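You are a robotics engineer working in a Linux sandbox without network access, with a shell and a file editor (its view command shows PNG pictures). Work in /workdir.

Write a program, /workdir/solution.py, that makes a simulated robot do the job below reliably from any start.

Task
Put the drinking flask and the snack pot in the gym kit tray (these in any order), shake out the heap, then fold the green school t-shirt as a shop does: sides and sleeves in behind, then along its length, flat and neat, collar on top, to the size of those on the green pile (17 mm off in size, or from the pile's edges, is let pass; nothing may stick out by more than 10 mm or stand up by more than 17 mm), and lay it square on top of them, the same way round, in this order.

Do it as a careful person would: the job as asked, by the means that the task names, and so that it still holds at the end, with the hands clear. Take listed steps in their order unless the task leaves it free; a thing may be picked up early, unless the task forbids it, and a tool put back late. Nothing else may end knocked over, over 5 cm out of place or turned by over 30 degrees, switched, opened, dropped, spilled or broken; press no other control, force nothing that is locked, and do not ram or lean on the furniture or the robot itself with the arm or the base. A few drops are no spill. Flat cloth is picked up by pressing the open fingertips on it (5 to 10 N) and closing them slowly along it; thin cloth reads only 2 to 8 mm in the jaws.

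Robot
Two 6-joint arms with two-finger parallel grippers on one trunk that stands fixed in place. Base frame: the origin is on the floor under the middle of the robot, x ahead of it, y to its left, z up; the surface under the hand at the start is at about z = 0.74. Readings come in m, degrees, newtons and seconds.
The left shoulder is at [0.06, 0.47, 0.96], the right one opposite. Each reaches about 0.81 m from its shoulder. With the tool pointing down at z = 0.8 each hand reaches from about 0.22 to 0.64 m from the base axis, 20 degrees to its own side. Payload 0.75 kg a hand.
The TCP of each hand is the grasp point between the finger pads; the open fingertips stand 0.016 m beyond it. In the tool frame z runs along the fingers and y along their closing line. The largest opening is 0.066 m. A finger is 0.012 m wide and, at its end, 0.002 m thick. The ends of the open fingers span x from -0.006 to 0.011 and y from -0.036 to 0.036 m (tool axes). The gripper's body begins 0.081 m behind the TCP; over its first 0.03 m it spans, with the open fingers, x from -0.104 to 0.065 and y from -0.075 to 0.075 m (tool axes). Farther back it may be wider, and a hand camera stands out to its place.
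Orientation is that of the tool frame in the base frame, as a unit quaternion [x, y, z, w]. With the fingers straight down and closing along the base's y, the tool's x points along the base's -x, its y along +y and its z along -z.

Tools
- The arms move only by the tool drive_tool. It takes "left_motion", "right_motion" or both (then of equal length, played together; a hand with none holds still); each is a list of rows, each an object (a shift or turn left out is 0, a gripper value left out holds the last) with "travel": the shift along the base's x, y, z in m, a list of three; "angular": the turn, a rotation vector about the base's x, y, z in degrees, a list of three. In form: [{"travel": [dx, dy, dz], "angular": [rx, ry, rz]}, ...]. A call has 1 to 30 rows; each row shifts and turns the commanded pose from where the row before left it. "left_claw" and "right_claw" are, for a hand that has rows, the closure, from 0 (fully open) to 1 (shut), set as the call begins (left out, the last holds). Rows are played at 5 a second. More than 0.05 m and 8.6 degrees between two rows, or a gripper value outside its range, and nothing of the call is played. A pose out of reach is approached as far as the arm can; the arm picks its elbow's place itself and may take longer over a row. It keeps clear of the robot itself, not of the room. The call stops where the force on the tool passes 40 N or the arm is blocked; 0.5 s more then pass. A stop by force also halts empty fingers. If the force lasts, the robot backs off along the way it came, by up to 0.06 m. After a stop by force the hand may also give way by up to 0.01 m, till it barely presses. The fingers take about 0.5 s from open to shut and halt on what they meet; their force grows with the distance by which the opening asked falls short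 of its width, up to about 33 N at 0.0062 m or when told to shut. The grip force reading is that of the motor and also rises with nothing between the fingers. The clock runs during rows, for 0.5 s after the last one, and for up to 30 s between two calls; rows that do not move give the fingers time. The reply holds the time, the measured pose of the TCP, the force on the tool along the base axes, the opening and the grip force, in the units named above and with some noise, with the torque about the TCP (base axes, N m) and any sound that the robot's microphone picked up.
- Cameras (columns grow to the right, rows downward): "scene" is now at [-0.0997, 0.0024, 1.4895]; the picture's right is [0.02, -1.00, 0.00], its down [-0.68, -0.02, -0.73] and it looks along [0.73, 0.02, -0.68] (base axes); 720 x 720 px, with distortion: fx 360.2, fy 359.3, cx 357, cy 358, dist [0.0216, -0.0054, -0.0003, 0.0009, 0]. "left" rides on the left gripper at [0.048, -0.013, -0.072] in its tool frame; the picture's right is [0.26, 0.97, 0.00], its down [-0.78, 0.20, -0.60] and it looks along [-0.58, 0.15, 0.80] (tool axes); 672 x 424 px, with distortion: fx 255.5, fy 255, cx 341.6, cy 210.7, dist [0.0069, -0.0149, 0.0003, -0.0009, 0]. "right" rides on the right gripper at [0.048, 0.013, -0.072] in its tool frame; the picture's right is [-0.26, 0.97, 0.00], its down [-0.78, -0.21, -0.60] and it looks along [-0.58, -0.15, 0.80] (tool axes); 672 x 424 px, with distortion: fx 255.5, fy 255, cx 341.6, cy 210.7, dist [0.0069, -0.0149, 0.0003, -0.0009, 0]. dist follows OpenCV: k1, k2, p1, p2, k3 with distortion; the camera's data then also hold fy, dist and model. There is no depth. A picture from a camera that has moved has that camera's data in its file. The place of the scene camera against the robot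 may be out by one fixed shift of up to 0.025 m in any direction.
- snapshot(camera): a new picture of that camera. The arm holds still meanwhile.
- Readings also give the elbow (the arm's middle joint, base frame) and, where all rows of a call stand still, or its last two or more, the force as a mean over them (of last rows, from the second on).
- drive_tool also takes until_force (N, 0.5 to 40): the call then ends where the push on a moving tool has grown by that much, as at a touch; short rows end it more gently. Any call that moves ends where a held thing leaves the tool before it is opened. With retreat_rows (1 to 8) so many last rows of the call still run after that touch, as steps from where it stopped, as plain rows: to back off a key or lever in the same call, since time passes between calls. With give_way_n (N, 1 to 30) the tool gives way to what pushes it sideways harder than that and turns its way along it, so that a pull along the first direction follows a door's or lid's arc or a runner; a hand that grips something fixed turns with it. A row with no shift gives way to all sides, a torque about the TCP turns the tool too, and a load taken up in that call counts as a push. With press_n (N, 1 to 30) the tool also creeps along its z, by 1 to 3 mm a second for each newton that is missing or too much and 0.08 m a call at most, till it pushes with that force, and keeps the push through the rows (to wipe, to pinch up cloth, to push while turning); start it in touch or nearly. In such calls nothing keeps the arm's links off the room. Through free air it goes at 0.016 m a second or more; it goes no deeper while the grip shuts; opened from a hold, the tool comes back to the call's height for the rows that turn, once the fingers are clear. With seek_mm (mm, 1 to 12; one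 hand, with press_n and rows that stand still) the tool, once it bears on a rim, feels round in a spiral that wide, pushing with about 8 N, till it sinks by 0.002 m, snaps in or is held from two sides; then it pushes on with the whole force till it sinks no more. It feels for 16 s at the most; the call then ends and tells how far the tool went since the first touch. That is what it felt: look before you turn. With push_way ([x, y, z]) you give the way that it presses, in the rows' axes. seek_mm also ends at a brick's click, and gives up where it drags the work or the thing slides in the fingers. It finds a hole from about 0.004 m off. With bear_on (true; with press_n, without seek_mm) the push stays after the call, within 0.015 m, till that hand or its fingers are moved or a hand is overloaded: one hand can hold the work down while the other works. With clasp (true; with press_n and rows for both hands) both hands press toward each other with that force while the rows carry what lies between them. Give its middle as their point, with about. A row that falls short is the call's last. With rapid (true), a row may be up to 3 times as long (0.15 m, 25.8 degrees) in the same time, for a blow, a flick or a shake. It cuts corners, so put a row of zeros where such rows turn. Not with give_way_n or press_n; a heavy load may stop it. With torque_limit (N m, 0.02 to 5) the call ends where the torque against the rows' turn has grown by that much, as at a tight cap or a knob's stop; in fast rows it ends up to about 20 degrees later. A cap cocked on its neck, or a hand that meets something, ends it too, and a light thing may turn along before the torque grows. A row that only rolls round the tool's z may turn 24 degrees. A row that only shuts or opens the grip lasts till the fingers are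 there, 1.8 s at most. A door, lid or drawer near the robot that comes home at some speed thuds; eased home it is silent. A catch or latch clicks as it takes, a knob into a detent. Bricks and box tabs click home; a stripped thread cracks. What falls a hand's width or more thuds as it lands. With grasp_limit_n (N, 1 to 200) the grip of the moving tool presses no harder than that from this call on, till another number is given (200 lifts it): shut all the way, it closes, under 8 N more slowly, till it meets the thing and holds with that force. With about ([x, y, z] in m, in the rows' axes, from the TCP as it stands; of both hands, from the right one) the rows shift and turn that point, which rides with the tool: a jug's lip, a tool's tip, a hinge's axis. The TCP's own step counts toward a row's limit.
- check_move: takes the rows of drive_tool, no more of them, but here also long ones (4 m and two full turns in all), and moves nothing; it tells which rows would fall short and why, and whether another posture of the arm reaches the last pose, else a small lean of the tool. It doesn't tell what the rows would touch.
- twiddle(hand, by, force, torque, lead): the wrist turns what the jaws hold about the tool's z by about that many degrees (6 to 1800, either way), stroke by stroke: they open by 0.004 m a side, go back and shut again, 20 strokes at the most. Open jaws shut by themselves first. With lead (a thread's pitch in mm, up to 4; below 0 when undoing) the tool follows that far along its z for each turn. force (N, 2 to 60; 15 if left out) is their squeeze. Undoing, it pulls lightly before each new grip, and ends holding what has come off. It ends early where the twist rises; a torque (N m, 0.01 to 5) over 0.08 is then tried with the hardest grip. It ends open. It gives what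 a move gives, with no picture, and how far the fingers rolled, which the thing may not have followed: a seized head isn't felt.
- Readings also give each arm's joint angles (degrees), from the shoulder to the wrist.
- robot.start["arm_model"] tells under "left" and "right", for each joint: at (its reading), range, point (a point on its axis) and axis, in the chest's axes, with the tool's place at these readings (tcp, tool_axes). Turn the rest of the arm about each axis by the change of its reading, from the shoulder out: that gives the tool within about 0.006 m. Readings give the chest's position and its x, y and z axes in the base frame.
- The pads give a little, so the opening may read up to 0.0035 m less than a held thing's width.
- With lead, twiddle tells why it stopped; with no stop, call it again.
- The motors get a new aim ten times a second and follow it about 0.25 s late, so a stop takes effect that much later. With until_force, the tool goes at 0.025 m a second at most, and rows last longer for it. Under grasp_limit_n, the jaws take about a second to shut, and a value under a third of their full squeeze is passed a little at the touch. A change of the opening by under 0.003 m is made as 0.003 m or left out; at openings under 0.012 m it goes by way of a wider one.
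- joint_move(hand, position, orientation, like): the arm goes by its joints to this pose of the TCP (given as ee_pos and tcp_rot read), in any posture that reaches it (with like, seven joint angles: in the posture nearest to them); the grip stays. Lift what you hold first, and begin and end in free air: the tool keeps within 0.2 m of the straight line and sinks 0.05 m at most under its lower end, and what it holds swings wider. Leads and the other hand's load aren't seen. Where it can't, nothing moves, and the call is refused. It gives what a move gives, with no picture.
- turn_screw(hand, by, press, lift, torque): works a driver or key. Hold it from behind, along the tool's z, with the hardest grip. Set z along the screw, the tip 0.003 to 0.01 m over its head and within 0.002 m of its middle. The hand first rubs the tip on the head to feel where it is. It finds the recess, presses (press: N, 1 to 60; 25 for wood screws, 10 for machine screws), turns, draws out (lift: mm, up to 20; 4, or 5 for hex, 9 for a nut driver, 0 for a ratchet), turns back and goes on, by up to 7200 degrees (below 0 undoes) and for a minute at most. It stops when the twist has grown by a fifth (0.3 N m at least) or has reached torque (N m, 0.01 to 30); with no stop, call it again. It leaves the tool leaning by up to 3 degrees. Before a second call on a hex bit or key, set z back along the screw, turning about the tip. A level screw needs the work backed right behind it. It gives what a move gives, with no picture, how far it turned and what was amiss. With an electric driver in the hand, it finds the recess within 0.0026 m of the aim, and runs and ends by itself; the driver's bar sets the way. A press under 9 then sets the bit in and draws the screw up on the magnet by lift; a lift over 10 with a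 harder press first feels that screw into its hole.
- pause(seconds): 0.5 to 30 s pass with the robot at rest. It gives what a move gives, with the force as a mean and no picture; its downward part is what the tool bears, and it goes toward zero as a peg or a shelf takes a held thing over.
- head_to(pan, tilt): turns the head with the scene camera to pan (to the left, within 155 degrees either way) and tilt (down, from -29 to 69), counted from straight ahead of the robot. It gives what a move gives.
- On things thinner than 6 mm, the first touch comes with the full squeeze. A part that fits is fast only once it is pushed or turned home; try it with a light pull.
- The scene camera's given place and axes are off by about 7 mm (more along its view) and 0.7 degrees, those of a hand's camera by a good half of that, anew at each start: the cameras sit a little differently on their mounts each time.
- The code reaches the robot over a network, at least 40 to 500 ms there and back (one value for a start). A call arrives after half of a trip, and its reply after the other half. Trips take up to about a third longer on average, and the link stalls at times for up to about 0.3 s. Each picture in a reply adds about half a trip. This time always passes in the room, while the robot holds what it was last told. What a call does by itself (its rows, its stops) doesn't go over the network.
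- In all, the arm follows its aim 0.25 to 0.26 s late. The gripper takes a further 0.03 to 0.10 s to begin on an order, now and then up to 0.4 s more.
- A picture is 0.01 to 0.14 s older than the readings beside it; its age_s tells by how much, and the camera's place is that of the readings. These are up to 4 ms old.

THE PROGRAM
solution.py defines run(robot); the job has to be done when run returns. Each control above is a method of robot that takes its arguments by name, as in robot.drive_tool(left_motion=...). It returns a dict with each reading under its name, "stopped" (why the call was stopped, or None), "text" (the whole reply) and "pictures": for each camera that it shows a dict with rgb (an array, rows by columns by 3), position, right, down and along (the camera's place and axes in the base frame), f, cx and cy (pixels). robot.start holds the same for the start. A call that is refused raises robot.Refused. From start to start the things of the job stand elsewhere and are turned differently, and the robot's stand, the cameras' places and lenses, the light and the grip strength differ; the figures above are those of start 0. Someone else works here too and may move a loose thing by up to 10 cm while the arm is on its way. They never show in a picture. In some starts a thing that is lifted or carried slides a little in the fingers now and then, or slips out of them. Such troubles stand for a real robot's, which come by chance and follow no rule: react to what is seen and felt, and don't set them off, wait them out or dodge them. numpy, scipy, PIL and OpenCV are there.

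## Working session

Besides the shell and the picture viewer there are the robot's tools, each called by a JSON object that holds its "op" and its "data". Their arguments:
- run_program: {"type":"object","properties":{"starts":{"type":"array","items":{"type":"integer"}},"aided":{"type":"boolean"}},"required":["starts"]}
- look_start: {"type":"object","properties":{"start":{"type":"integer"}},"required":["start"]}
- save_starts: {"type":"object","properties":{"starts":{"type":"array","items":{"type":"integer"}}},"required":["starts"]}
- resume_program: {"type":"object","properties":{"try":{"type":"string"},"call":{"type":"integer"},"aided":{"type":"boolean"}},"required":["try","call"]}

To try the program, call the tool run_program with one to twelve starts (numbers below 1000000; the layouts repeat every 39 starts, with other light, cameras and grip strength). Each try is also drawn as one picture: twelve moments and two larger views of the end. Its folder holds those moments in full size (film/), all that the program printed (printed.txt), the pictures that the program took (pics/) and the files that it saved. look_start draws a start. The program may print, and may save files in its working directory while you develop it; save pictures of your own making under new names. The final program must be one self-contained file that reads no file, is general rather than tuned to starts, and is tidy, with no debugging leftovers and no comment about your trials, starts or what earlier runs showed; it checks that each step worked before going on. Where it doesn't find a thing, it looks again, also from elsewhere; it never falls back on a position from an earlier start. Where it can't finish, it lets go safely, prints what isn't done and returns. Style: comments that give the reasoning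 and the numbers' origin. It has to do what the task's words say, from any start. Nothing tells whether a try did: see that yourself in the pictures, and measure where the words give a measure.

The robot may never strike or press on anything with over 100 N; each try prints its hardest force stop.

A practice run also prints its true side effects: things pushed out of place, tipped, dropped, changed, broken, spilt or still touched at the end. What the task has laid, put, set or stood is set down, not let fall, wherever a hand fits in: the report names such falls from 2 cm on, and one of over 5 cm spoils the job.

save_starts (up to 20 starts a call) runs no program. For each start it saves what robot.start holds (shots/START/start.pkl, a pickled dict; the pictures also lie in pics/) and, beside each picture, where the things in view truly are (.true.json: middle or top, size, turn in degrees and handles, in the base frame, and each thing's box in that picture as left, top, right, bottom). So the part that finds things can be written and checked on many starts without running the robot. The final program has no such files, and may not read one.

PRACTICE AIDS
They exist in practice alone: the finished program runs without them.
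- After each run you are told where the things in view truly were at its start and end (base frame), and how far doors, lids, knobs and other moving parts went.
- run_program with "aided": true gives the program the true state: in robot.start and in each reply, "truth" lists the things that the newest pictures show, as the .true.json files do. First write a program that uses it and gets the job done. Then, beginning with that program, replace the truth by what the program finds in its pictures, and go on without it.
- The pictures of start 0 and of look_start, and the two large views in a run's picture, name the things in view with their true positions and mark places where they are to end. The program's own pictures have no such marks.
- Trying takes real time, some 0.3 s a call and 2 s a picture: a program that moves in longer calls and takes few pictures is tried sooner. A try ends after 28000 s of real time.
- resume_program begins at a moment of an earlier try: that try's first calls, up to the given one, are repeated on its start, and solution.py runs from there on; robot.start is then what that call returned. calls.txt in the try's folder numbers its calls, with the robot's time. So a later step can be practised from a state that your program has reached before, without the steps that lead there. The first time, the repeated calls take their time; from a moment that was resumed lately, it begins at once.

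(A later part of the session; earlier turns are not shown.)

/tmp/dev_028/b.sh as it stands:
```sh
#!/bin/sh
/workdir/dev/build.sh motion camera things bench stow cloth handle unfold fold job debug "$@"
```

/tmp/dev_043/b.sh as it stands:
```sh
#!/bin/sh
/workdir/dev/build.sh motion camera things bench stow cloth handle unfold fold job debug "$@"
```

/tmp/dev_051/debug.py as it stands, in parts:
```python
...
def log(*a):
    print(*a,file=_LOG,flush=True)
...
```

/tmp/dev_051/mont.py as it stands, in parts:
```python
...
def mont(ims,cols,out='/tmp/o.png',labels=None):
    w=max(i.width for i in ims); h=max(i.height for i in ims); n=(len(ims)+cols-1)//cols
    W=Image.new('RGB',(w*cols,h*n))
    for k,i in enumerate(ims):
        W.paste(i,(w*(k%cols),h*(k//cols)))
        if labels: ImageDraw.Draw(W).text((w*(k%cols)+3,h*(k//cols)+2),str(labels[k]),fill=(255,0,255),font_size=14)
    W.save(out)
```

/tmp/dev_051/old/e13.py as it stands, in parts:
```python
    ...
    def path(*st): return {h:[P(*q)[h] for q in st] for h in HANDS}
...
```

View /tmp/p.png

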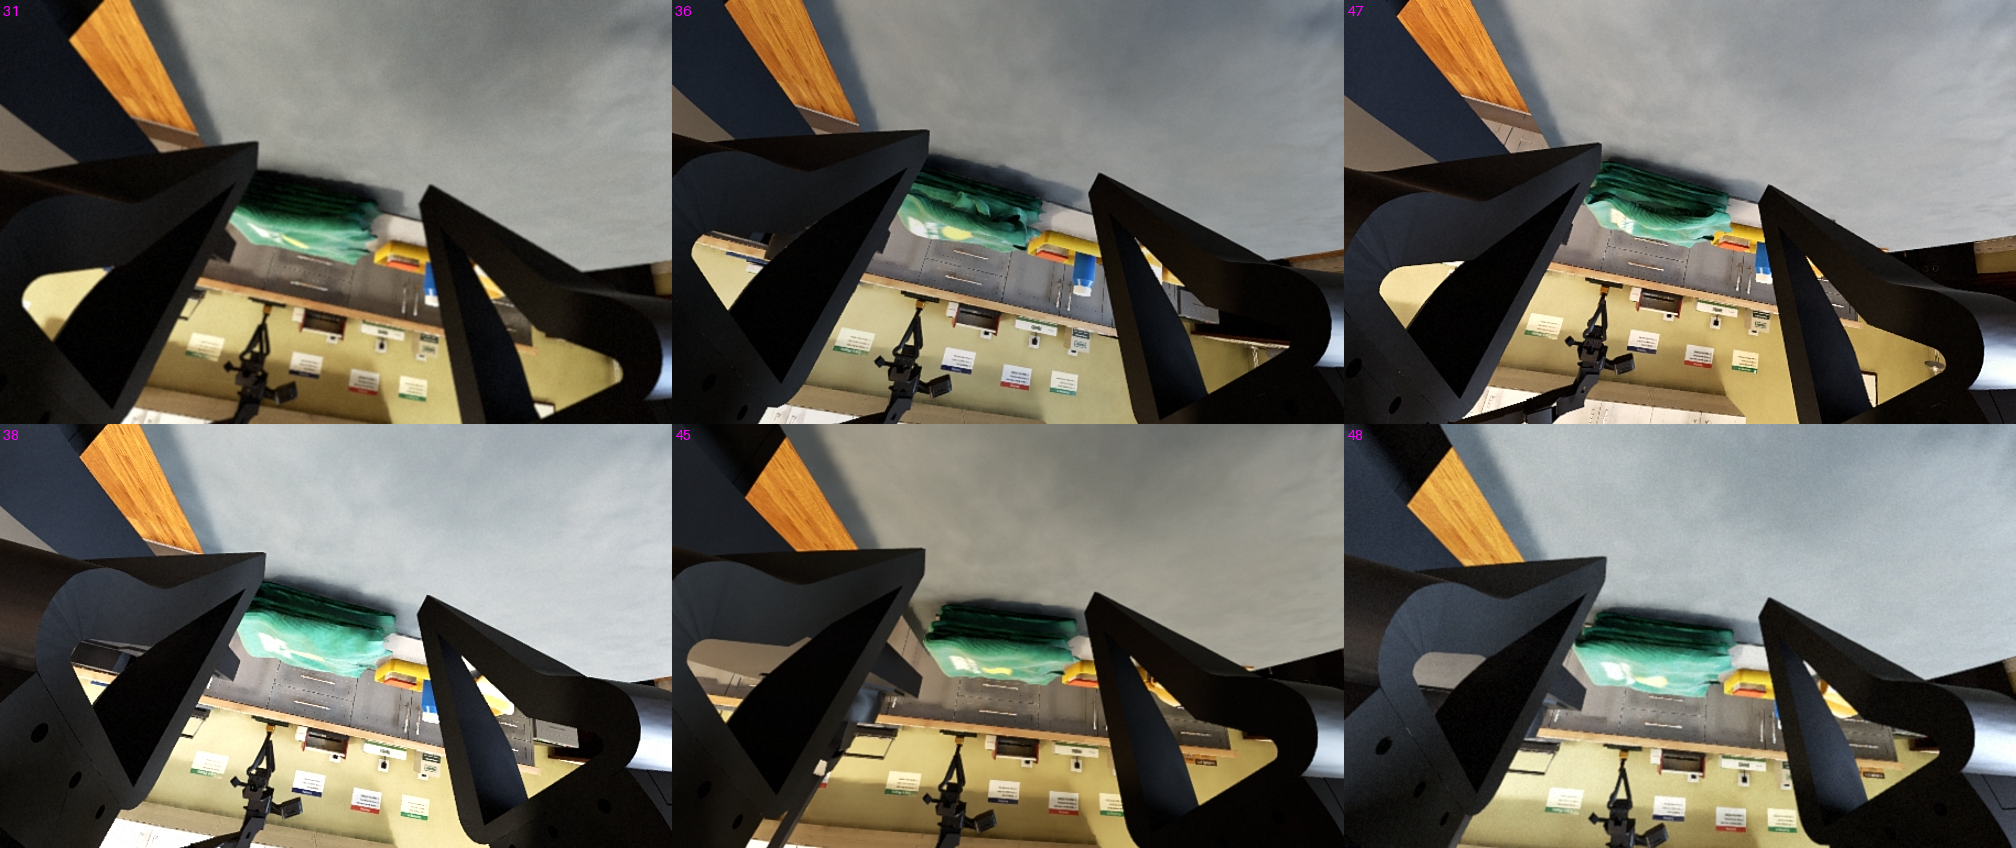

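```bash
cd /tmp/t; cat > endv.py <<'E'
"""endv.py RUN starts: side view, packet, final"""
import sys,glob,re; sys.path.insert(0,'/workdir/dev')
from off import *
ims=[];L=[]
for s in sys.argv[2].split(','):
    d='/workdir/runs/%03d_start%s'%(int(sys.argv[1]),s); log=open(d+'/log.txt').read()
    f=re.findall(r'pic (\d+_scene.png)[^\n]*\n(?:  sun[^\n]*\n)?PACKET',log)[-1]
    ims.append(Image.open(d+'/pics/'+f).convert('RGB').crop((270,290,430,430)).resize((480,420),Image.LANCZOS)); L.append(s+' packet')
    f=sorted(glob.glob(d+'/pics/*_left.png'))
    ims.append(Image.open(f[-1]).convert('RGB').crop((220,130,400,287)).rotate(180).resize((480,420),Image.LANCZOS) if f else Image.new('RGB',(480,420))); L.append(s+' side')
    f=re.findall(r'pic (\d+_scene.png)[^\n]*\n(?:  sun[^\n]*\n)?CHECK',log)
    ims.append(Image.open(d+'/pics/'+f[-1]).convert('RGB').crop((390,370,560,519)).resize((480,420),Image.LANCZOS) if f else Image.new('RGB',(480,420))); L.append(s+' laid')
    f=sorted(glob.glob(d+'/pics/*_right.png'))
    ims.append(Image.open(f[-1]).convert('RGB').rotate(180).crop((130,40,570,424)).resize((480,420),Image.LANCZOS)); L.append(s+' above')
mont(ims,4,'/tmp/p.png',L)
E
python3 endv.py 52 36,47,45
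```

```text
(no output)
```

View /tmp/p.png

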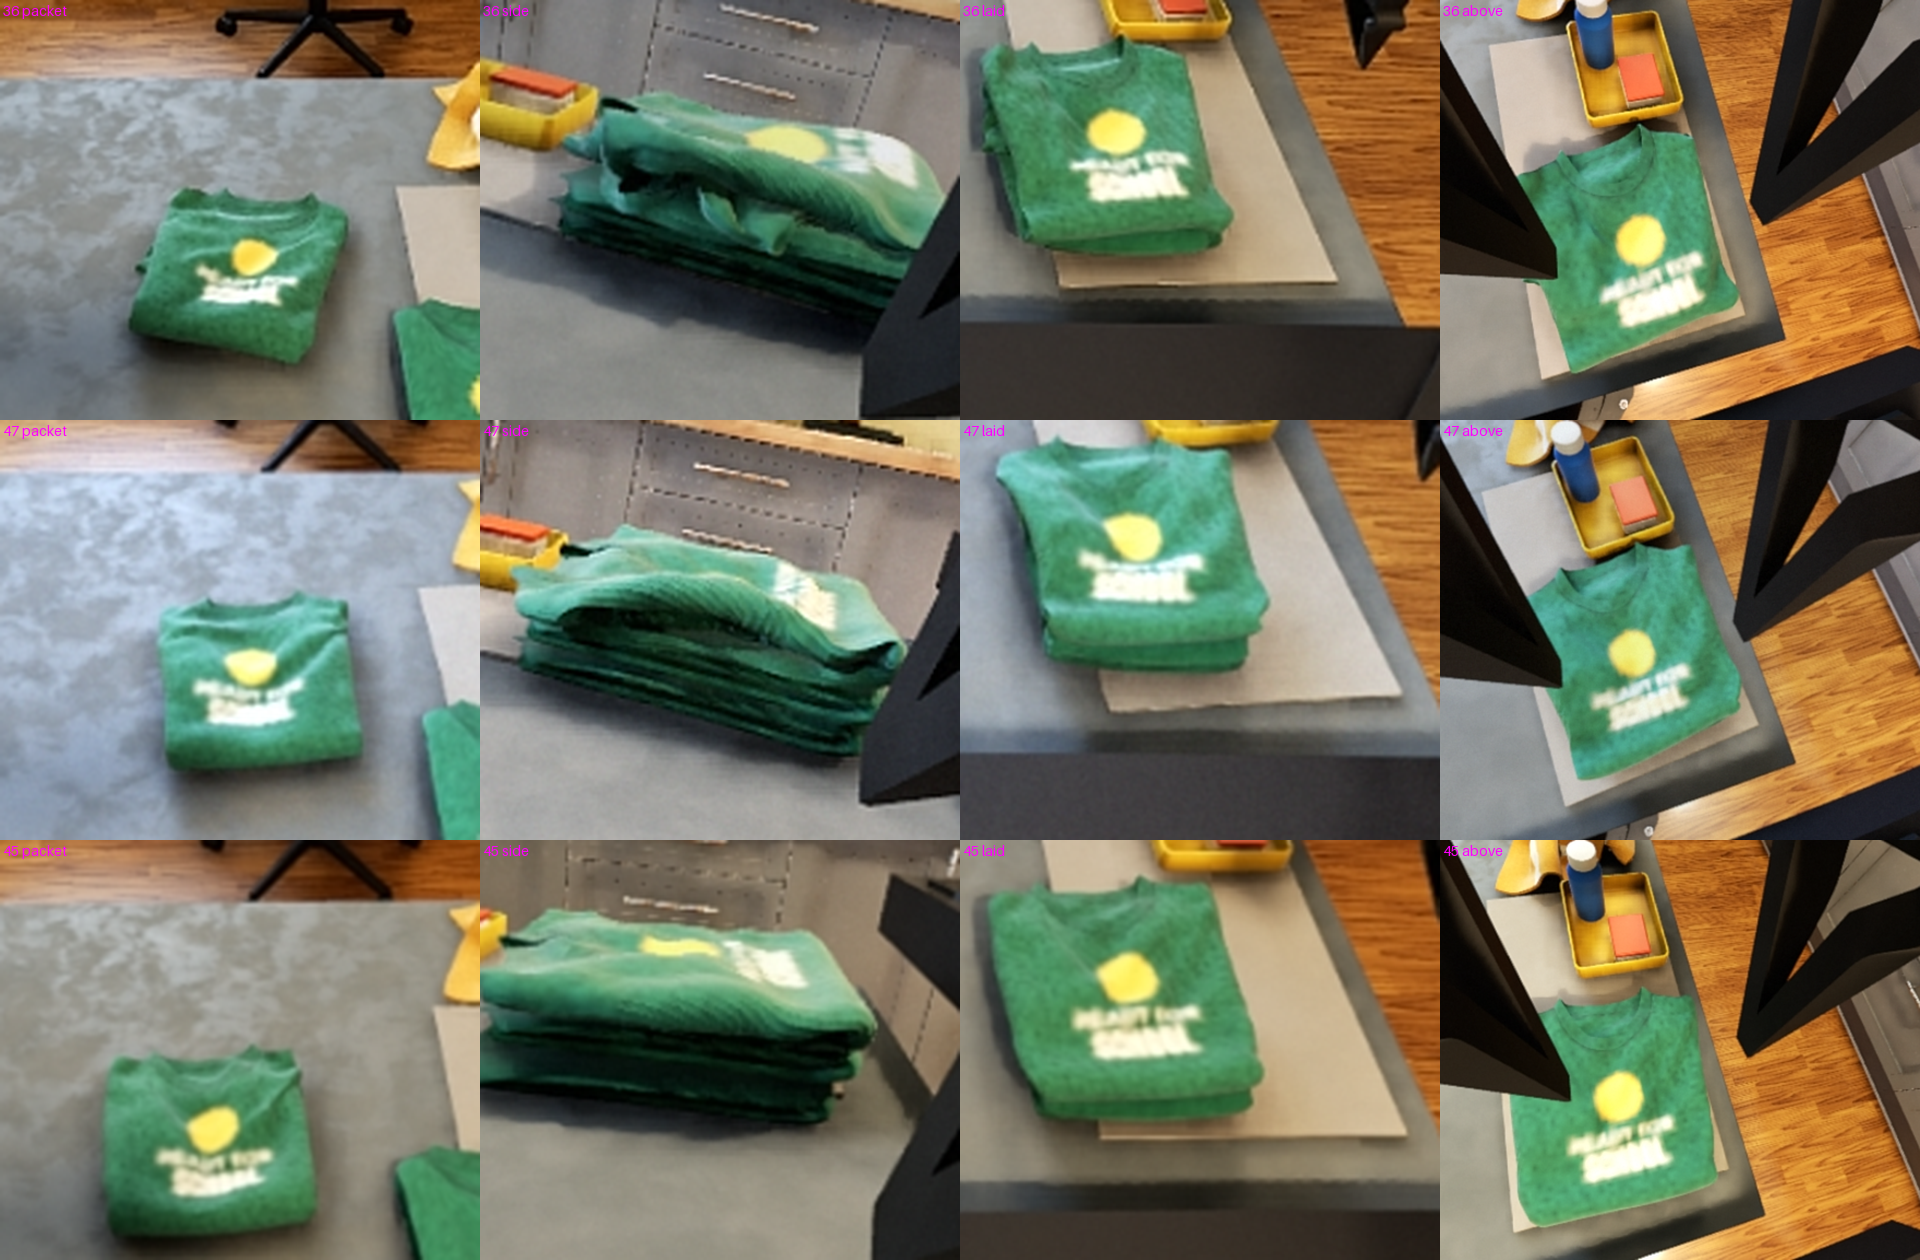

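```bash
cd /tmp/t; cat > lastv.py <<'E'
"""lastv.py RUN start:n ... : the last n scene pictures of each, cropped to the table"""
import sys,glob,re; sys.path.insert(0,'/workdir/dev')
from off import *
ims=[];L=[]
for a in sys.argv[2:]:
    s,n=a.split(':'); d='/workdir/runs/%03d_start%s'%(int(sys.argv[1]),s)
    for f in sorted(glob.glob(d+'/pics/*_scene.png'))[-int(n):]:
        ims.append(Image.open(f).convert('RGB').crop((170,290,470,530)).resize((480,384),Image.LANCZOS)); L.append(s+' '+f[-13:-10])
mont(ims,4,'/tmp/p.png',L)
E
python3 lastv.py 52 30:4 32:4 58:4 64:4; cd /workdir/runs; for s in 30 32; do grep -A30 'FLAT False' 052_start$s/log.txt | cut -c1-210 | head -24; done
```

```text
FLAT False [0.365, -0.098, 88.929] astray 0.29 crease [0.097 0.098 0.101 0.104 0.103 0.11  0.111] print 642
  edge 0.017
  edge -0.014
[1114|144.2] press_on     R [ 0.44  -0.067  0.774] e=[-3 -1  4] l=1 F=[1 1 4] w=40.0 L [0.47 0.29 0.77] e=[-3  2  0] l=2 F=[2 0 4] w=39.7
[1119|145.4] press_on     R [ 0.44  -0.069  0.745] e=[-6 -4  1] l=1 F=[-10 -10   3] w=40.0 L [0.468 0.29  0.744] e=[-7  4 -4] l=3 F=[-8  4  5] w=39.7
[1133|147.0] press        R [ 0.442 -0.067  0.744] e=[-4 -2  0] l=1 F=[-8 -8 10] w=40.3 L [0.471 0.289 0.743] e=[-4  3 -5] l=2 F=[-9  4 12] w=39.4
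[1152|148.8] grip         R [ 0.444 -0.065  0.744] e=[-2  0  4] l=1 F=[-9 -9  8] w=3.2 L [0.473 0.288 0.742] e=[-2  1  4] l=2 F=[-1  1 11] w=3.5
[1182|151.8] lift         L [0.422 0.268 1.188] e=[  2  -2 -12] l=50 F=[ 1  0 -2] w=3.5 R [ 0.422 -0.093  1.183] e=[  2   2 -17] l=50 F=[ 1  2 -5] w=2.9
[1191|153.2] shake        L [0.419 0.27  1.196] e=[-1  0 -4] l=51 F=[-6  4 -8] w=3.2 R [ 0.419 -0.096  1.196] e=[-1 -1 -4] l=52 F=[-6 -8 -6] w=2.9
  pic 114_scene.png [[0.418, -0.11, 0.987], [0.432, -0.083, 1.159], [0.455, 0.223, 1.043], [0.391, 0.218, 0.878]] [0.44, 0.281, 1.115] open 0.18 top 1.202
  marks 622
SAG 0.055 span 0.364
[1205|154.8] shake        L [0.419 0.294 1.196] e=[-1  0 -4] l=51 F=[-5  2 -8] w=3.2 R [ 0.42  -0.095  1.196] e=[ 0  0 -4] l=52 F=[-6 -8 -6] w=2.9
  pic 116_scene.png [[0.404, -0.095, 0.979], [0.434, -0.074, 1.159], [0.458, 0.226, 1.05], [0.398, 0.234, 0.878]] [0.439, 0.303, 1.115] open 0.18 top 1.203
  marks 607
SAG 0.04 span 0.389
[1232|156.3] shake        L [0.416 0.307 1.194] e=[-4 -2 -6] l=51 F=[-5  2 -8] w=3.2 R [ 0.419 -0.095  1.195] e=[-1  0 -5] l=52 F=[-6 -7 -6] w=2.9
  pic 118_scene.png [[0.402, -0.089, 0.975], [0.437, -0.066, 1.161], [0.449, 0.224, 1.054], [0.401, 0.239, 0.877]] [0.437, 0.314, 1.113] open 0.18 top 1.201
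  marks 574
SAG 0.03 span 0.404
[1254|157.9] shake        L [0.416 0.317 1.194] e=[-4 -3 -6] l=51 F=[-6  2 -8] w=3.2 R [ 0.418 -0.094  1.193] e=[-2  1 -7] l=52 F=[-6 -7 -6] w=2.9
  pic 120_scene.png [[0.379, -0.042, 0.939], [0.408, -0.072, 1.19], [0.461, 0.224, 1.062], [0.402, 0.247, 0.878]] [0.436, 0.322, 1.113] open 0.19 top 1.2
  marks 596
SAG 0.02 span 0.414
FLAT False [0.49, 0.249, -105.402] astray 0.07 crease [0.162 0.157 0.152 0.143 0.139 0.136 0.132] print 1503
  edge -0.004
  edge -0.009
[1034|144.2] press_on     L [0.562 0.219 0.771] e=[0 2 1] l=2 F=[2 0 4] w=39.9 R [ 0.482 -0.152  0.772] e=[-3 -5  2] l=1 F=[3 1 4] w=40.4
[1038|145.5] press_on     L [0.561 0.218 0.746] e=[ 0  3 -1] l=2 F=[1 0 4] w=39.9 R [ 0.481 -0.15   0.744] e=[-7 -8 -2] l=1 F=[-10  -8   4] w=40.4
[1053|147.1] press        L [0.563 0.217 0.743] e=[ 2  2 -4] l=1 F=[-3  2 11] w=39.6 R [ 0.484 -0.147  0.741] e=[-4 -5 -5] l=1 F=[-8 -7 10] w=40.3
[1079|149.5] grip         L [0.564 0.217 0.743] e=[3 1 4] l=1 F=[-7  3  9] w=2.9 R [ 0.484 -0.145  0.741] e=[-4 -2  4] l=1 F=[-8 -5  8] w=4.3
[1105|152.4] lift         L [0.425 0.283 1.191] e=[ 5 -2 -9] l=50 F=[ 5 -2  3] w=2.7 R [ 0.421 -0.094  1.183] e=[  1   1 -17] l=50 F=[ 2  2 -4] w=3.7
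[1115|153.9] shake        L [0.426 0.285 1.191] e=[ 6  0 -9] l=51 F=[-5  2 -6] w=2.7 R [ 0.42  -0.093  1.2  ] e=[0 2 0] l=52 F=[-6 -7 -7] w=3.7
  pic 110_scene.png [[0.454, 0.272, 1.119], [0.472, 0.226, 0.955], [0.388, -0.038, 0.885], [0.471, -0.064, 1.082]] [0.443, -0.111, 1.122] open 0.26 top 1.217
  marks 1493
SAG 0.03 span 0.38
[1130|155.7] shake        L [0.425 0.297 1.193] e=[ 5  1 -7] l=51 F=[-4  2 -6] w=2.7 R [ 0.416 -0.093  1.196] e=[-4  2 -4] l=52 F=[-6 -6 -8] w=3.7
  pic 112_scene.png [[0.45, 0.283, 1.12], [0.461, 0.235, 0.955], [0.375, -0.025, 0.883], [0.471, -0.051, 1.081]] [0.432, -0.11, 1.115] open 0.26 top 1.213
  marks 1644
SAG 0.0 span 0.391
[1166|159.2] spread       L [0.34  0.29  0.751] e=[ 0  3 -1] l=1 F=[ 5 -3 -2] w=2.7 R [ 0.277 -0.092  0.755] e=[-3 -1  3] l=2 F=[0 1 4] w=3.6
[1189|160.6] grip         L [0.339 0.29  0.75 ] e=[-1  3 -1] l=1 F=[ 2  0 -1] w=15.7 R [ 0.276 -0.095  0.752] e=[-4 -4  1] l=2 F=[1 1 3] w=15.6
[1203|163.8] wipe_off     L [0.329 0.36  0.886] e=[-1  0 -4] l=17 F=[ 6 -3 -3] w=15.7 R [ 0.327 -0.321  0.889] e=[-3 -1 -1] l=17 F=[8 5 0] w=15.6
  pic 116_scene.png [[0.412, 0.279, 0.746], [0.562, 0.22, 0.742], [0.579, -0.043, 0.744], [0.415, -0.053, 0.78]] [0.346, -0.135, 0.742] open 0.75 top 0.782
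FLAT True [0.407, 0.281, -100.017] astray 0.49 crease [0.081 0.083 0.083 0.083 0.081 0.078 0.081] print 0
  edge 0.025
TROUBLE the shirt does not lie flat
[1208|166.8] lay_aside    L [0.325 0.422 0.795] e=[-4  2  0] l=6 F=[-5  2  3] w=15.7 R [ 0.32  -0.087  0.793] e=[-7 -7 -2] l=6 F=[-6 -7  2] w=15.6
```

View /tmp/p.png

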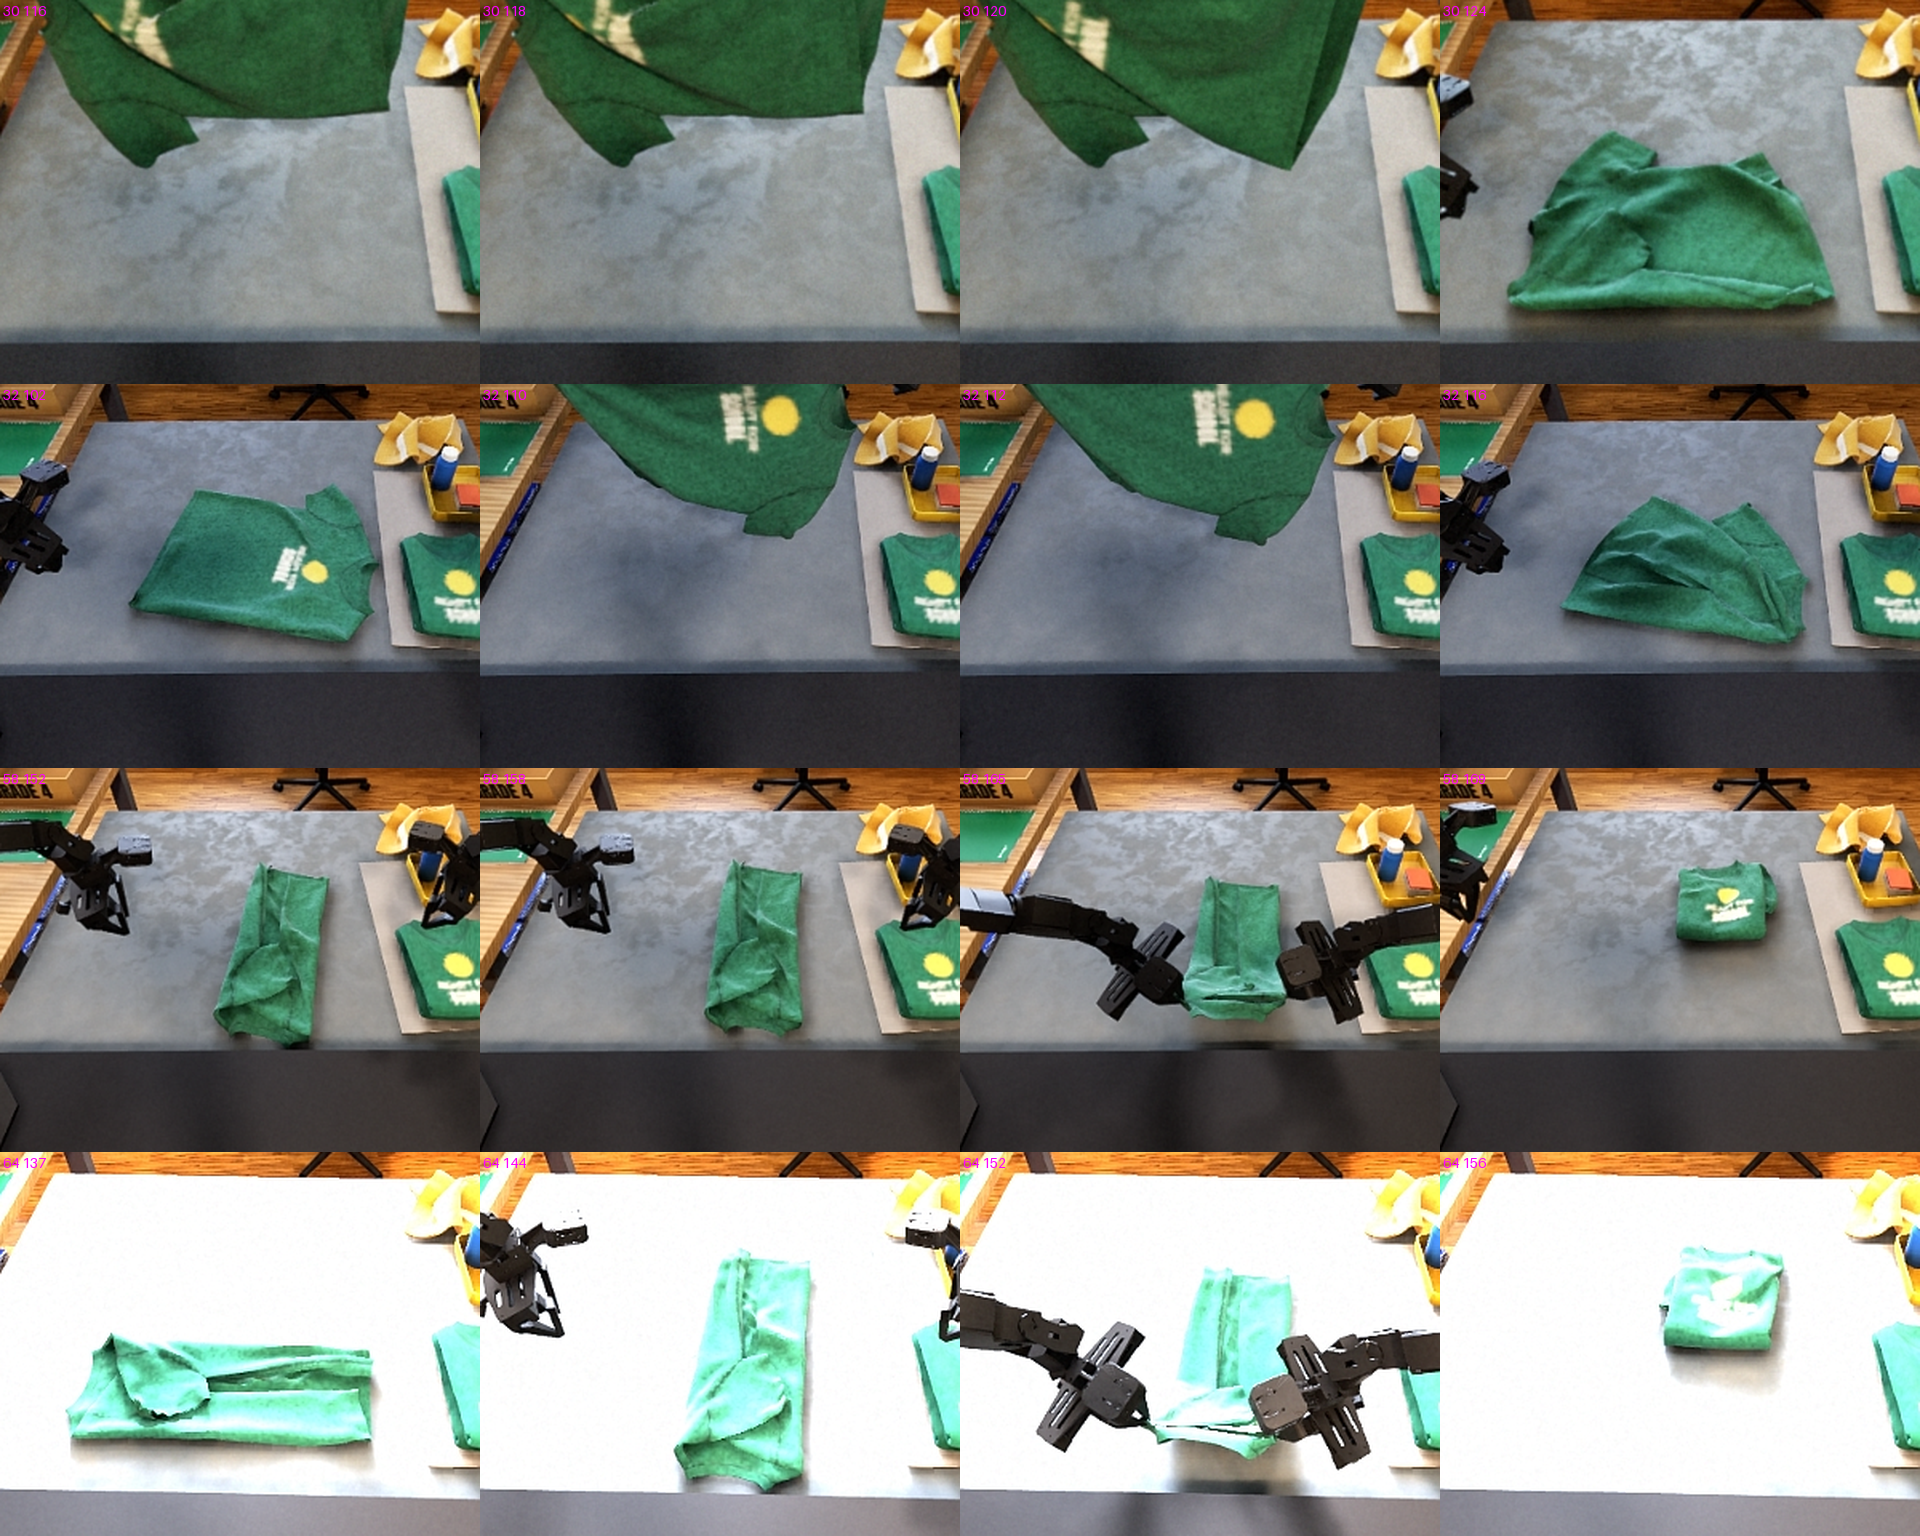

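```bash
cd /workdir/runs; head -30 050_start46/log.txt | cut -c1-200; cut -c1-110 050_start46/calls.txt | sed -n '95,125p'; for s in 48 31 38 58; do grep -n 'STRIP' 052_start$s/log.txt | tail -1 | cut -c1-20; grep -B3 'STRIP' 052_start$s/log.txt | tail -3 | cut -c1-60; done
```

```text
resume at 176.6 ['arm_model', 'chest axes', 'chest position', 'clock']
[  16|178.9] park         L [0.335 0.397 0.958] e=[ 5 -3 -2] l=1 F=[ 7 -3  0] w=66.0 R [ 0.331 -0.416  0.964] e=[1 4 4] l=1 F=[8 2 0] w=66.0
  pic 130_scene.png [[0.627, 0.03, 0.758], [0.615, -0.049, 0.756], [0.299, 0.048, 0.753], [0.299, -0.043, 0.758]] [0.21, 0.007, 0.742] open 0.54 top 0.764
STRIP [  0.622   0.    178.857] 0.407 [0.184 0.192 0.194 0.19  0.188 0.188 0.186]
[  23|183.6] slide_strip  L [0.493 0.007 0.772] e=[-3  4 -8] l=12 F=[-13  14   3] w=0.0 R [0.27  0.004 0.787] e=[-2 -3  7] l=10 F=[2 2 4] w=0.0
[  27|184.8] slide_strip  L [0.498 0.001 0.756] e=[-1  2 -5] l=14 F=[-4  3  3] w=0.0 R [0.27  0.004 0.748] e=[-5 -7  3] l=10 F=[-4 -9  3] w=0.0
[  55|187.0] press        L [ 0.5   -0.     0.742] e=[  1   1 -19] l=14 F=[-13  12   9] w=0.0 R [0.271 0.007 0.744] e=[-4 -4 -1] l=10 F=[-4 -9  8] w=0.0
[  80|188.8] slide_strip  L [0.542 0.021 0.742] e=[-4 -9  3] l=18 F=[ 11 -12   5] w=0.0 R [0.317 0.028 0.744] e=[-5 -2  3] l=11 F=[ -6 -10   8] w=0.0
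[ 101|191.8] slide_strip  L [0.382 0.277 0.887] e=[ 2 -3 -3] l=15 F=[ 9 -4  0] w=40.1 R [ 0.378 -0.218  0.886] e=[-2  2 -4] l=15 F=[ 9  5 -2] w=40.1
  pic 137_scene.png [[0.662, 0.056, 0.759], [0.652, -0.015, 0.756], [0.334, 0.059, 0.753], [0.33, -0.02, 0.756]] [0.256, 0.006, 0.742] open 0.52 top 0.766
STRIP [6.63000e-01 3.50000e-02 1.82979e+02] 0.422 [0.176 0.185 0.189 0.189 0.192 0.193 0.192]
[ 107|194.9] press_on     L [0.27  0.099 0.775] e=[1 1 5] l=12 F=[ 2 -2  4] w=50.0 R [ 0.277 -0.073  0.772] e=[-1 -2  2] l=13 F=[0 2 3] w=50.0
[ 112|196.1] press_on     L [0.269 0.098 0.748] e=[1 0 5] l=12 F=[ 0 -3  5] w=50.0 R [ 0.275 -0.073  0.747] e=[-3 -5  1] l=13 F=[-1 -2  5] w=50.0
[ 126|197.7] press        L [0.269 0.098 0.745] e=[1 0 2] l=12 F=[-2  3 13] w=50.7 R [ 0.276 -0.073  0.745] e=[-2 -4 -1] l=13 F=[-4 -8 12] w=51.0
[ 144|199.4] grip         L [0.266 0.098 0.743] e=[-1  1  3] l=12 F=[-5  6  6] w=3.4 R [ 0.276 -0.071  0.745] e=[-2 -3  5] l=13 F=[-3 -4  8] w=3.7
[ 171|201.2] fold_length  L [0.254 0.1   0.794] e=[-2  2 -6] l=23 F=[ 5 -8 -4] w=3.1 R [ 0.258 -0.075  0.793] e=[-6 -3 -7] l=24 F=[ 5  9 -6] w=3.7
  pic 143_scene.png [[0.636, 0.068, 0.759], [0.634, -0.03, 0.756], [0.29, 0.045, 0.77], [0.299, -0.022, 0.777]] [0.229, 0.001, 0.794] open 0.54 top 0.81
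HEM [0.636 0.027 2.979] half 0.085
[ 229|205.2] fold_length  L [0.656 0.113 0.759] e=[-6  0 -6] l=45 F=[-12   6   5] w=3.1 R [ 0.662 -0.055  0.762] e=[-9  1 -3] l=46 F=[-16  -8   7] w=3.4
[ 239|206.4] grip         L [0.657 0.114 0.757] e=[-5  1 -7] l=45 F=[-13   6   5] w=16.0 R [ 0.664 -0.057  0.761] e=[-7 -1 -3] l=46 F=[-15  -8   6] w=15.6
[ 256|210.0] wipe_off     L [0.333 0.396 0.957] e=[ 3 -4 -3] l=1 F=[ 9 -2  0] w=16.0 R [ 0.328 -0.418  0.962] e=[-2  2  2] l=1 F=[8 1 1] w=15.6
  pic 147_scene.png [[0.654, 0.066, 0.748], [0.651, -0.034, 0.75], [0.6, -0.034, 0.749], [0.561, 0.1, 0.749]] [0.692, 0.017, 0.742] open 0.31 top 0.78
  sun 0.95
PACKET [0.462 0.021 1.864] 0.224 [0.2   0.2   0.199 0.201 0.204 0.203 0.207] sun [-0.103 -0.003] 1418
  pic 148_scene.png [[0.654, 0.066, 0.748], [0.651, -0.034, 0.75], [0.6, -0.034, 0.749], [0.561, 0.1, 0.749]] [0.692, 0.017, 0.742] open 0.31 top 0.78
  locate pile [ 0.371 -0.284 -1.088] q=0.62 err [-7. 12.]
[ 267|214.2] push_pile    R [ 0.367 -0.412  0.761] e=[-1 -3  6] l=26 F=[ 2 -1  4] w=66.0
[ 271|216.8] press        R [ 0.367 -0.411  0.75 ] e=[-2 -3 -5] l=26 F=[ 0 -2  7] w=65.6
[ 280|220.2] push_pile    R [ 0.369 -0.323  0.762] e=[-2 -9  2] l=26 F=[-4 -5  8] w=66.0
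[ 286|223.2] push_pile    R [ 0.327 -0.521  0.954] e=[-3 -1 -6] l=2 F=[ 2  0 -6] w=66.0
95 163.1 s drive_tool
96 163.1 s snapshot
97 166.2 s drive_tool
98 167.4 s drive_tool
99 168.8 s drive_tool
100 173.6 s drive_tool
101 176.6 s drive_tool
102 178.9 s drive_tool
103 179.1 s snapshot
104 183.6 s drive_tool
105 184.8 s drive_tool
106 187.0 s drive_tool
107 188.8 s drive_tool
108 191.8 s drive_tool
109 191.8 s snapshot
110 194.9 s drive_tool
111 196.1 s drive_tool
112 197.7 s drive_tool
113 199.4 s drive_tool
114 201.2 s drive_tool
115 201.3 s snapshot
116 205.2 s drive_tool
117 206.4 s drive_tool
118 210.0 s drive_tool
119 210.0 s snapshot
120 210.2 s snapshot
121 214.2 s drive_tool
122 216.8 s drive_tool
123 220.2 s drive_tool
124 223.2 s drive_tool
125 223.2 s snapshot
164:STRIP [6.67000e-
[1369|191.0] slide_strip  L [0.38  0.28  0.889] e=[ 0  0 -1]
  pic 134_scene.png [[0.657, 0.042, 0.753], [0.661, 0.017, 0
STRIP [6.67000e-01 4.10000e-02 1.84883e+02] 0.433 [0.157 0.1
126:STRIP [6.48000e-
[1329|196.2] slide_strip  L [0.378 0.277 0.886] e=[-2 -3 -4]
  pic 113_scene.png [[0.659, 0.047, 0.753], [0.637, 0.004, 0
STRIP [6.48000e-01 1.80000e-02 1.74691e+02] 0.416 [0.177 0.1
133:STRIP [6.56000e-
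[1269|174.2] slide_strip  L [0.379 0.282 0.886] e=[-1  2 -4]
  pic 119_scene.png [[0.668, 0.077, 0.761], [0.639, 0.023, 0
STRIP [6.56000e-01 2.40000e-02 1.76201e+02] 0.424 [0.17  0.1
184:STRIP [6.5300e-0
[1575|254.3] slide_strip  L [0.377 0.28  0.884] e=[-3  0 -6]
  pic 158_scene.png [[0.68, 0.1, 0.764], [0.646, 0.032, 0.74
STRIP [6.5300e-01 2.7000e-02 1.7857e+02] 0.408 [0.176 0.174 
```

```bash
cd /workdir; ls; ls dev; wc -l dev/*.py; cat dev/b.sh; cat /tmp/t/ed.py
```

```text
dev
pics
pics.pkl
runs
shots
solution.py
start0
states.pkl
b.sh
bench.py
build.sh
cam.py
camera.py
cloth.py
debug.py
e1.py
fake.py
fold.py
handle.py
job.py
lg.sh
lib0.py
m1.py
mont.py
motion.py
off.py
old
pile.py
sheet.py
stow.py
t_cal.py
t_col.py
t_th.py
things.py
unfold.py
   128 dev/bench.py
    23 dev/cam.py
   107 dev/camera.py
   220 dev/cloth.py
    74 dev/debug.py
    12 dev/e1.py
    24 dev/fake.py
   178 dev/fold.py
   161 dev/handle.py
    76 dev/job.py
   141 dev/lib0.py
     2 dev/m1.py
     9 dev/mont.py
   203 dev/motion.py
    27 dev/off.py
   135 dev/pile.py
    11 dev/sheet.py
   117 dev/stow.py
    25 dev/t_cal.py
    29 dev/t_col.py
    22 dev/t_th.py
   112 dev/things.py
   114 dev/unfold.py
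  1950 total
#!/bin/sh
/workdir/dev/build.sh motion camera things bench stow cloth handle unfold fold pile job debug "$@"
def sub(f,a,b,n=1):
    f='/workdir/dev/'+f; s=open(f).read(); assert s.count(a)>=1,(f,a); open(f,'w').write(s.replace(a,b) if n==0 else s.replace(a,b,n))
def between(f,a,b,new):
    f='/workdir/dev/'+f; s=open(f).read(); i=s.index(a); j=s.index(b,i) if b else len(s); open(f,'w').write(s[:i]+new+s[j:])
```

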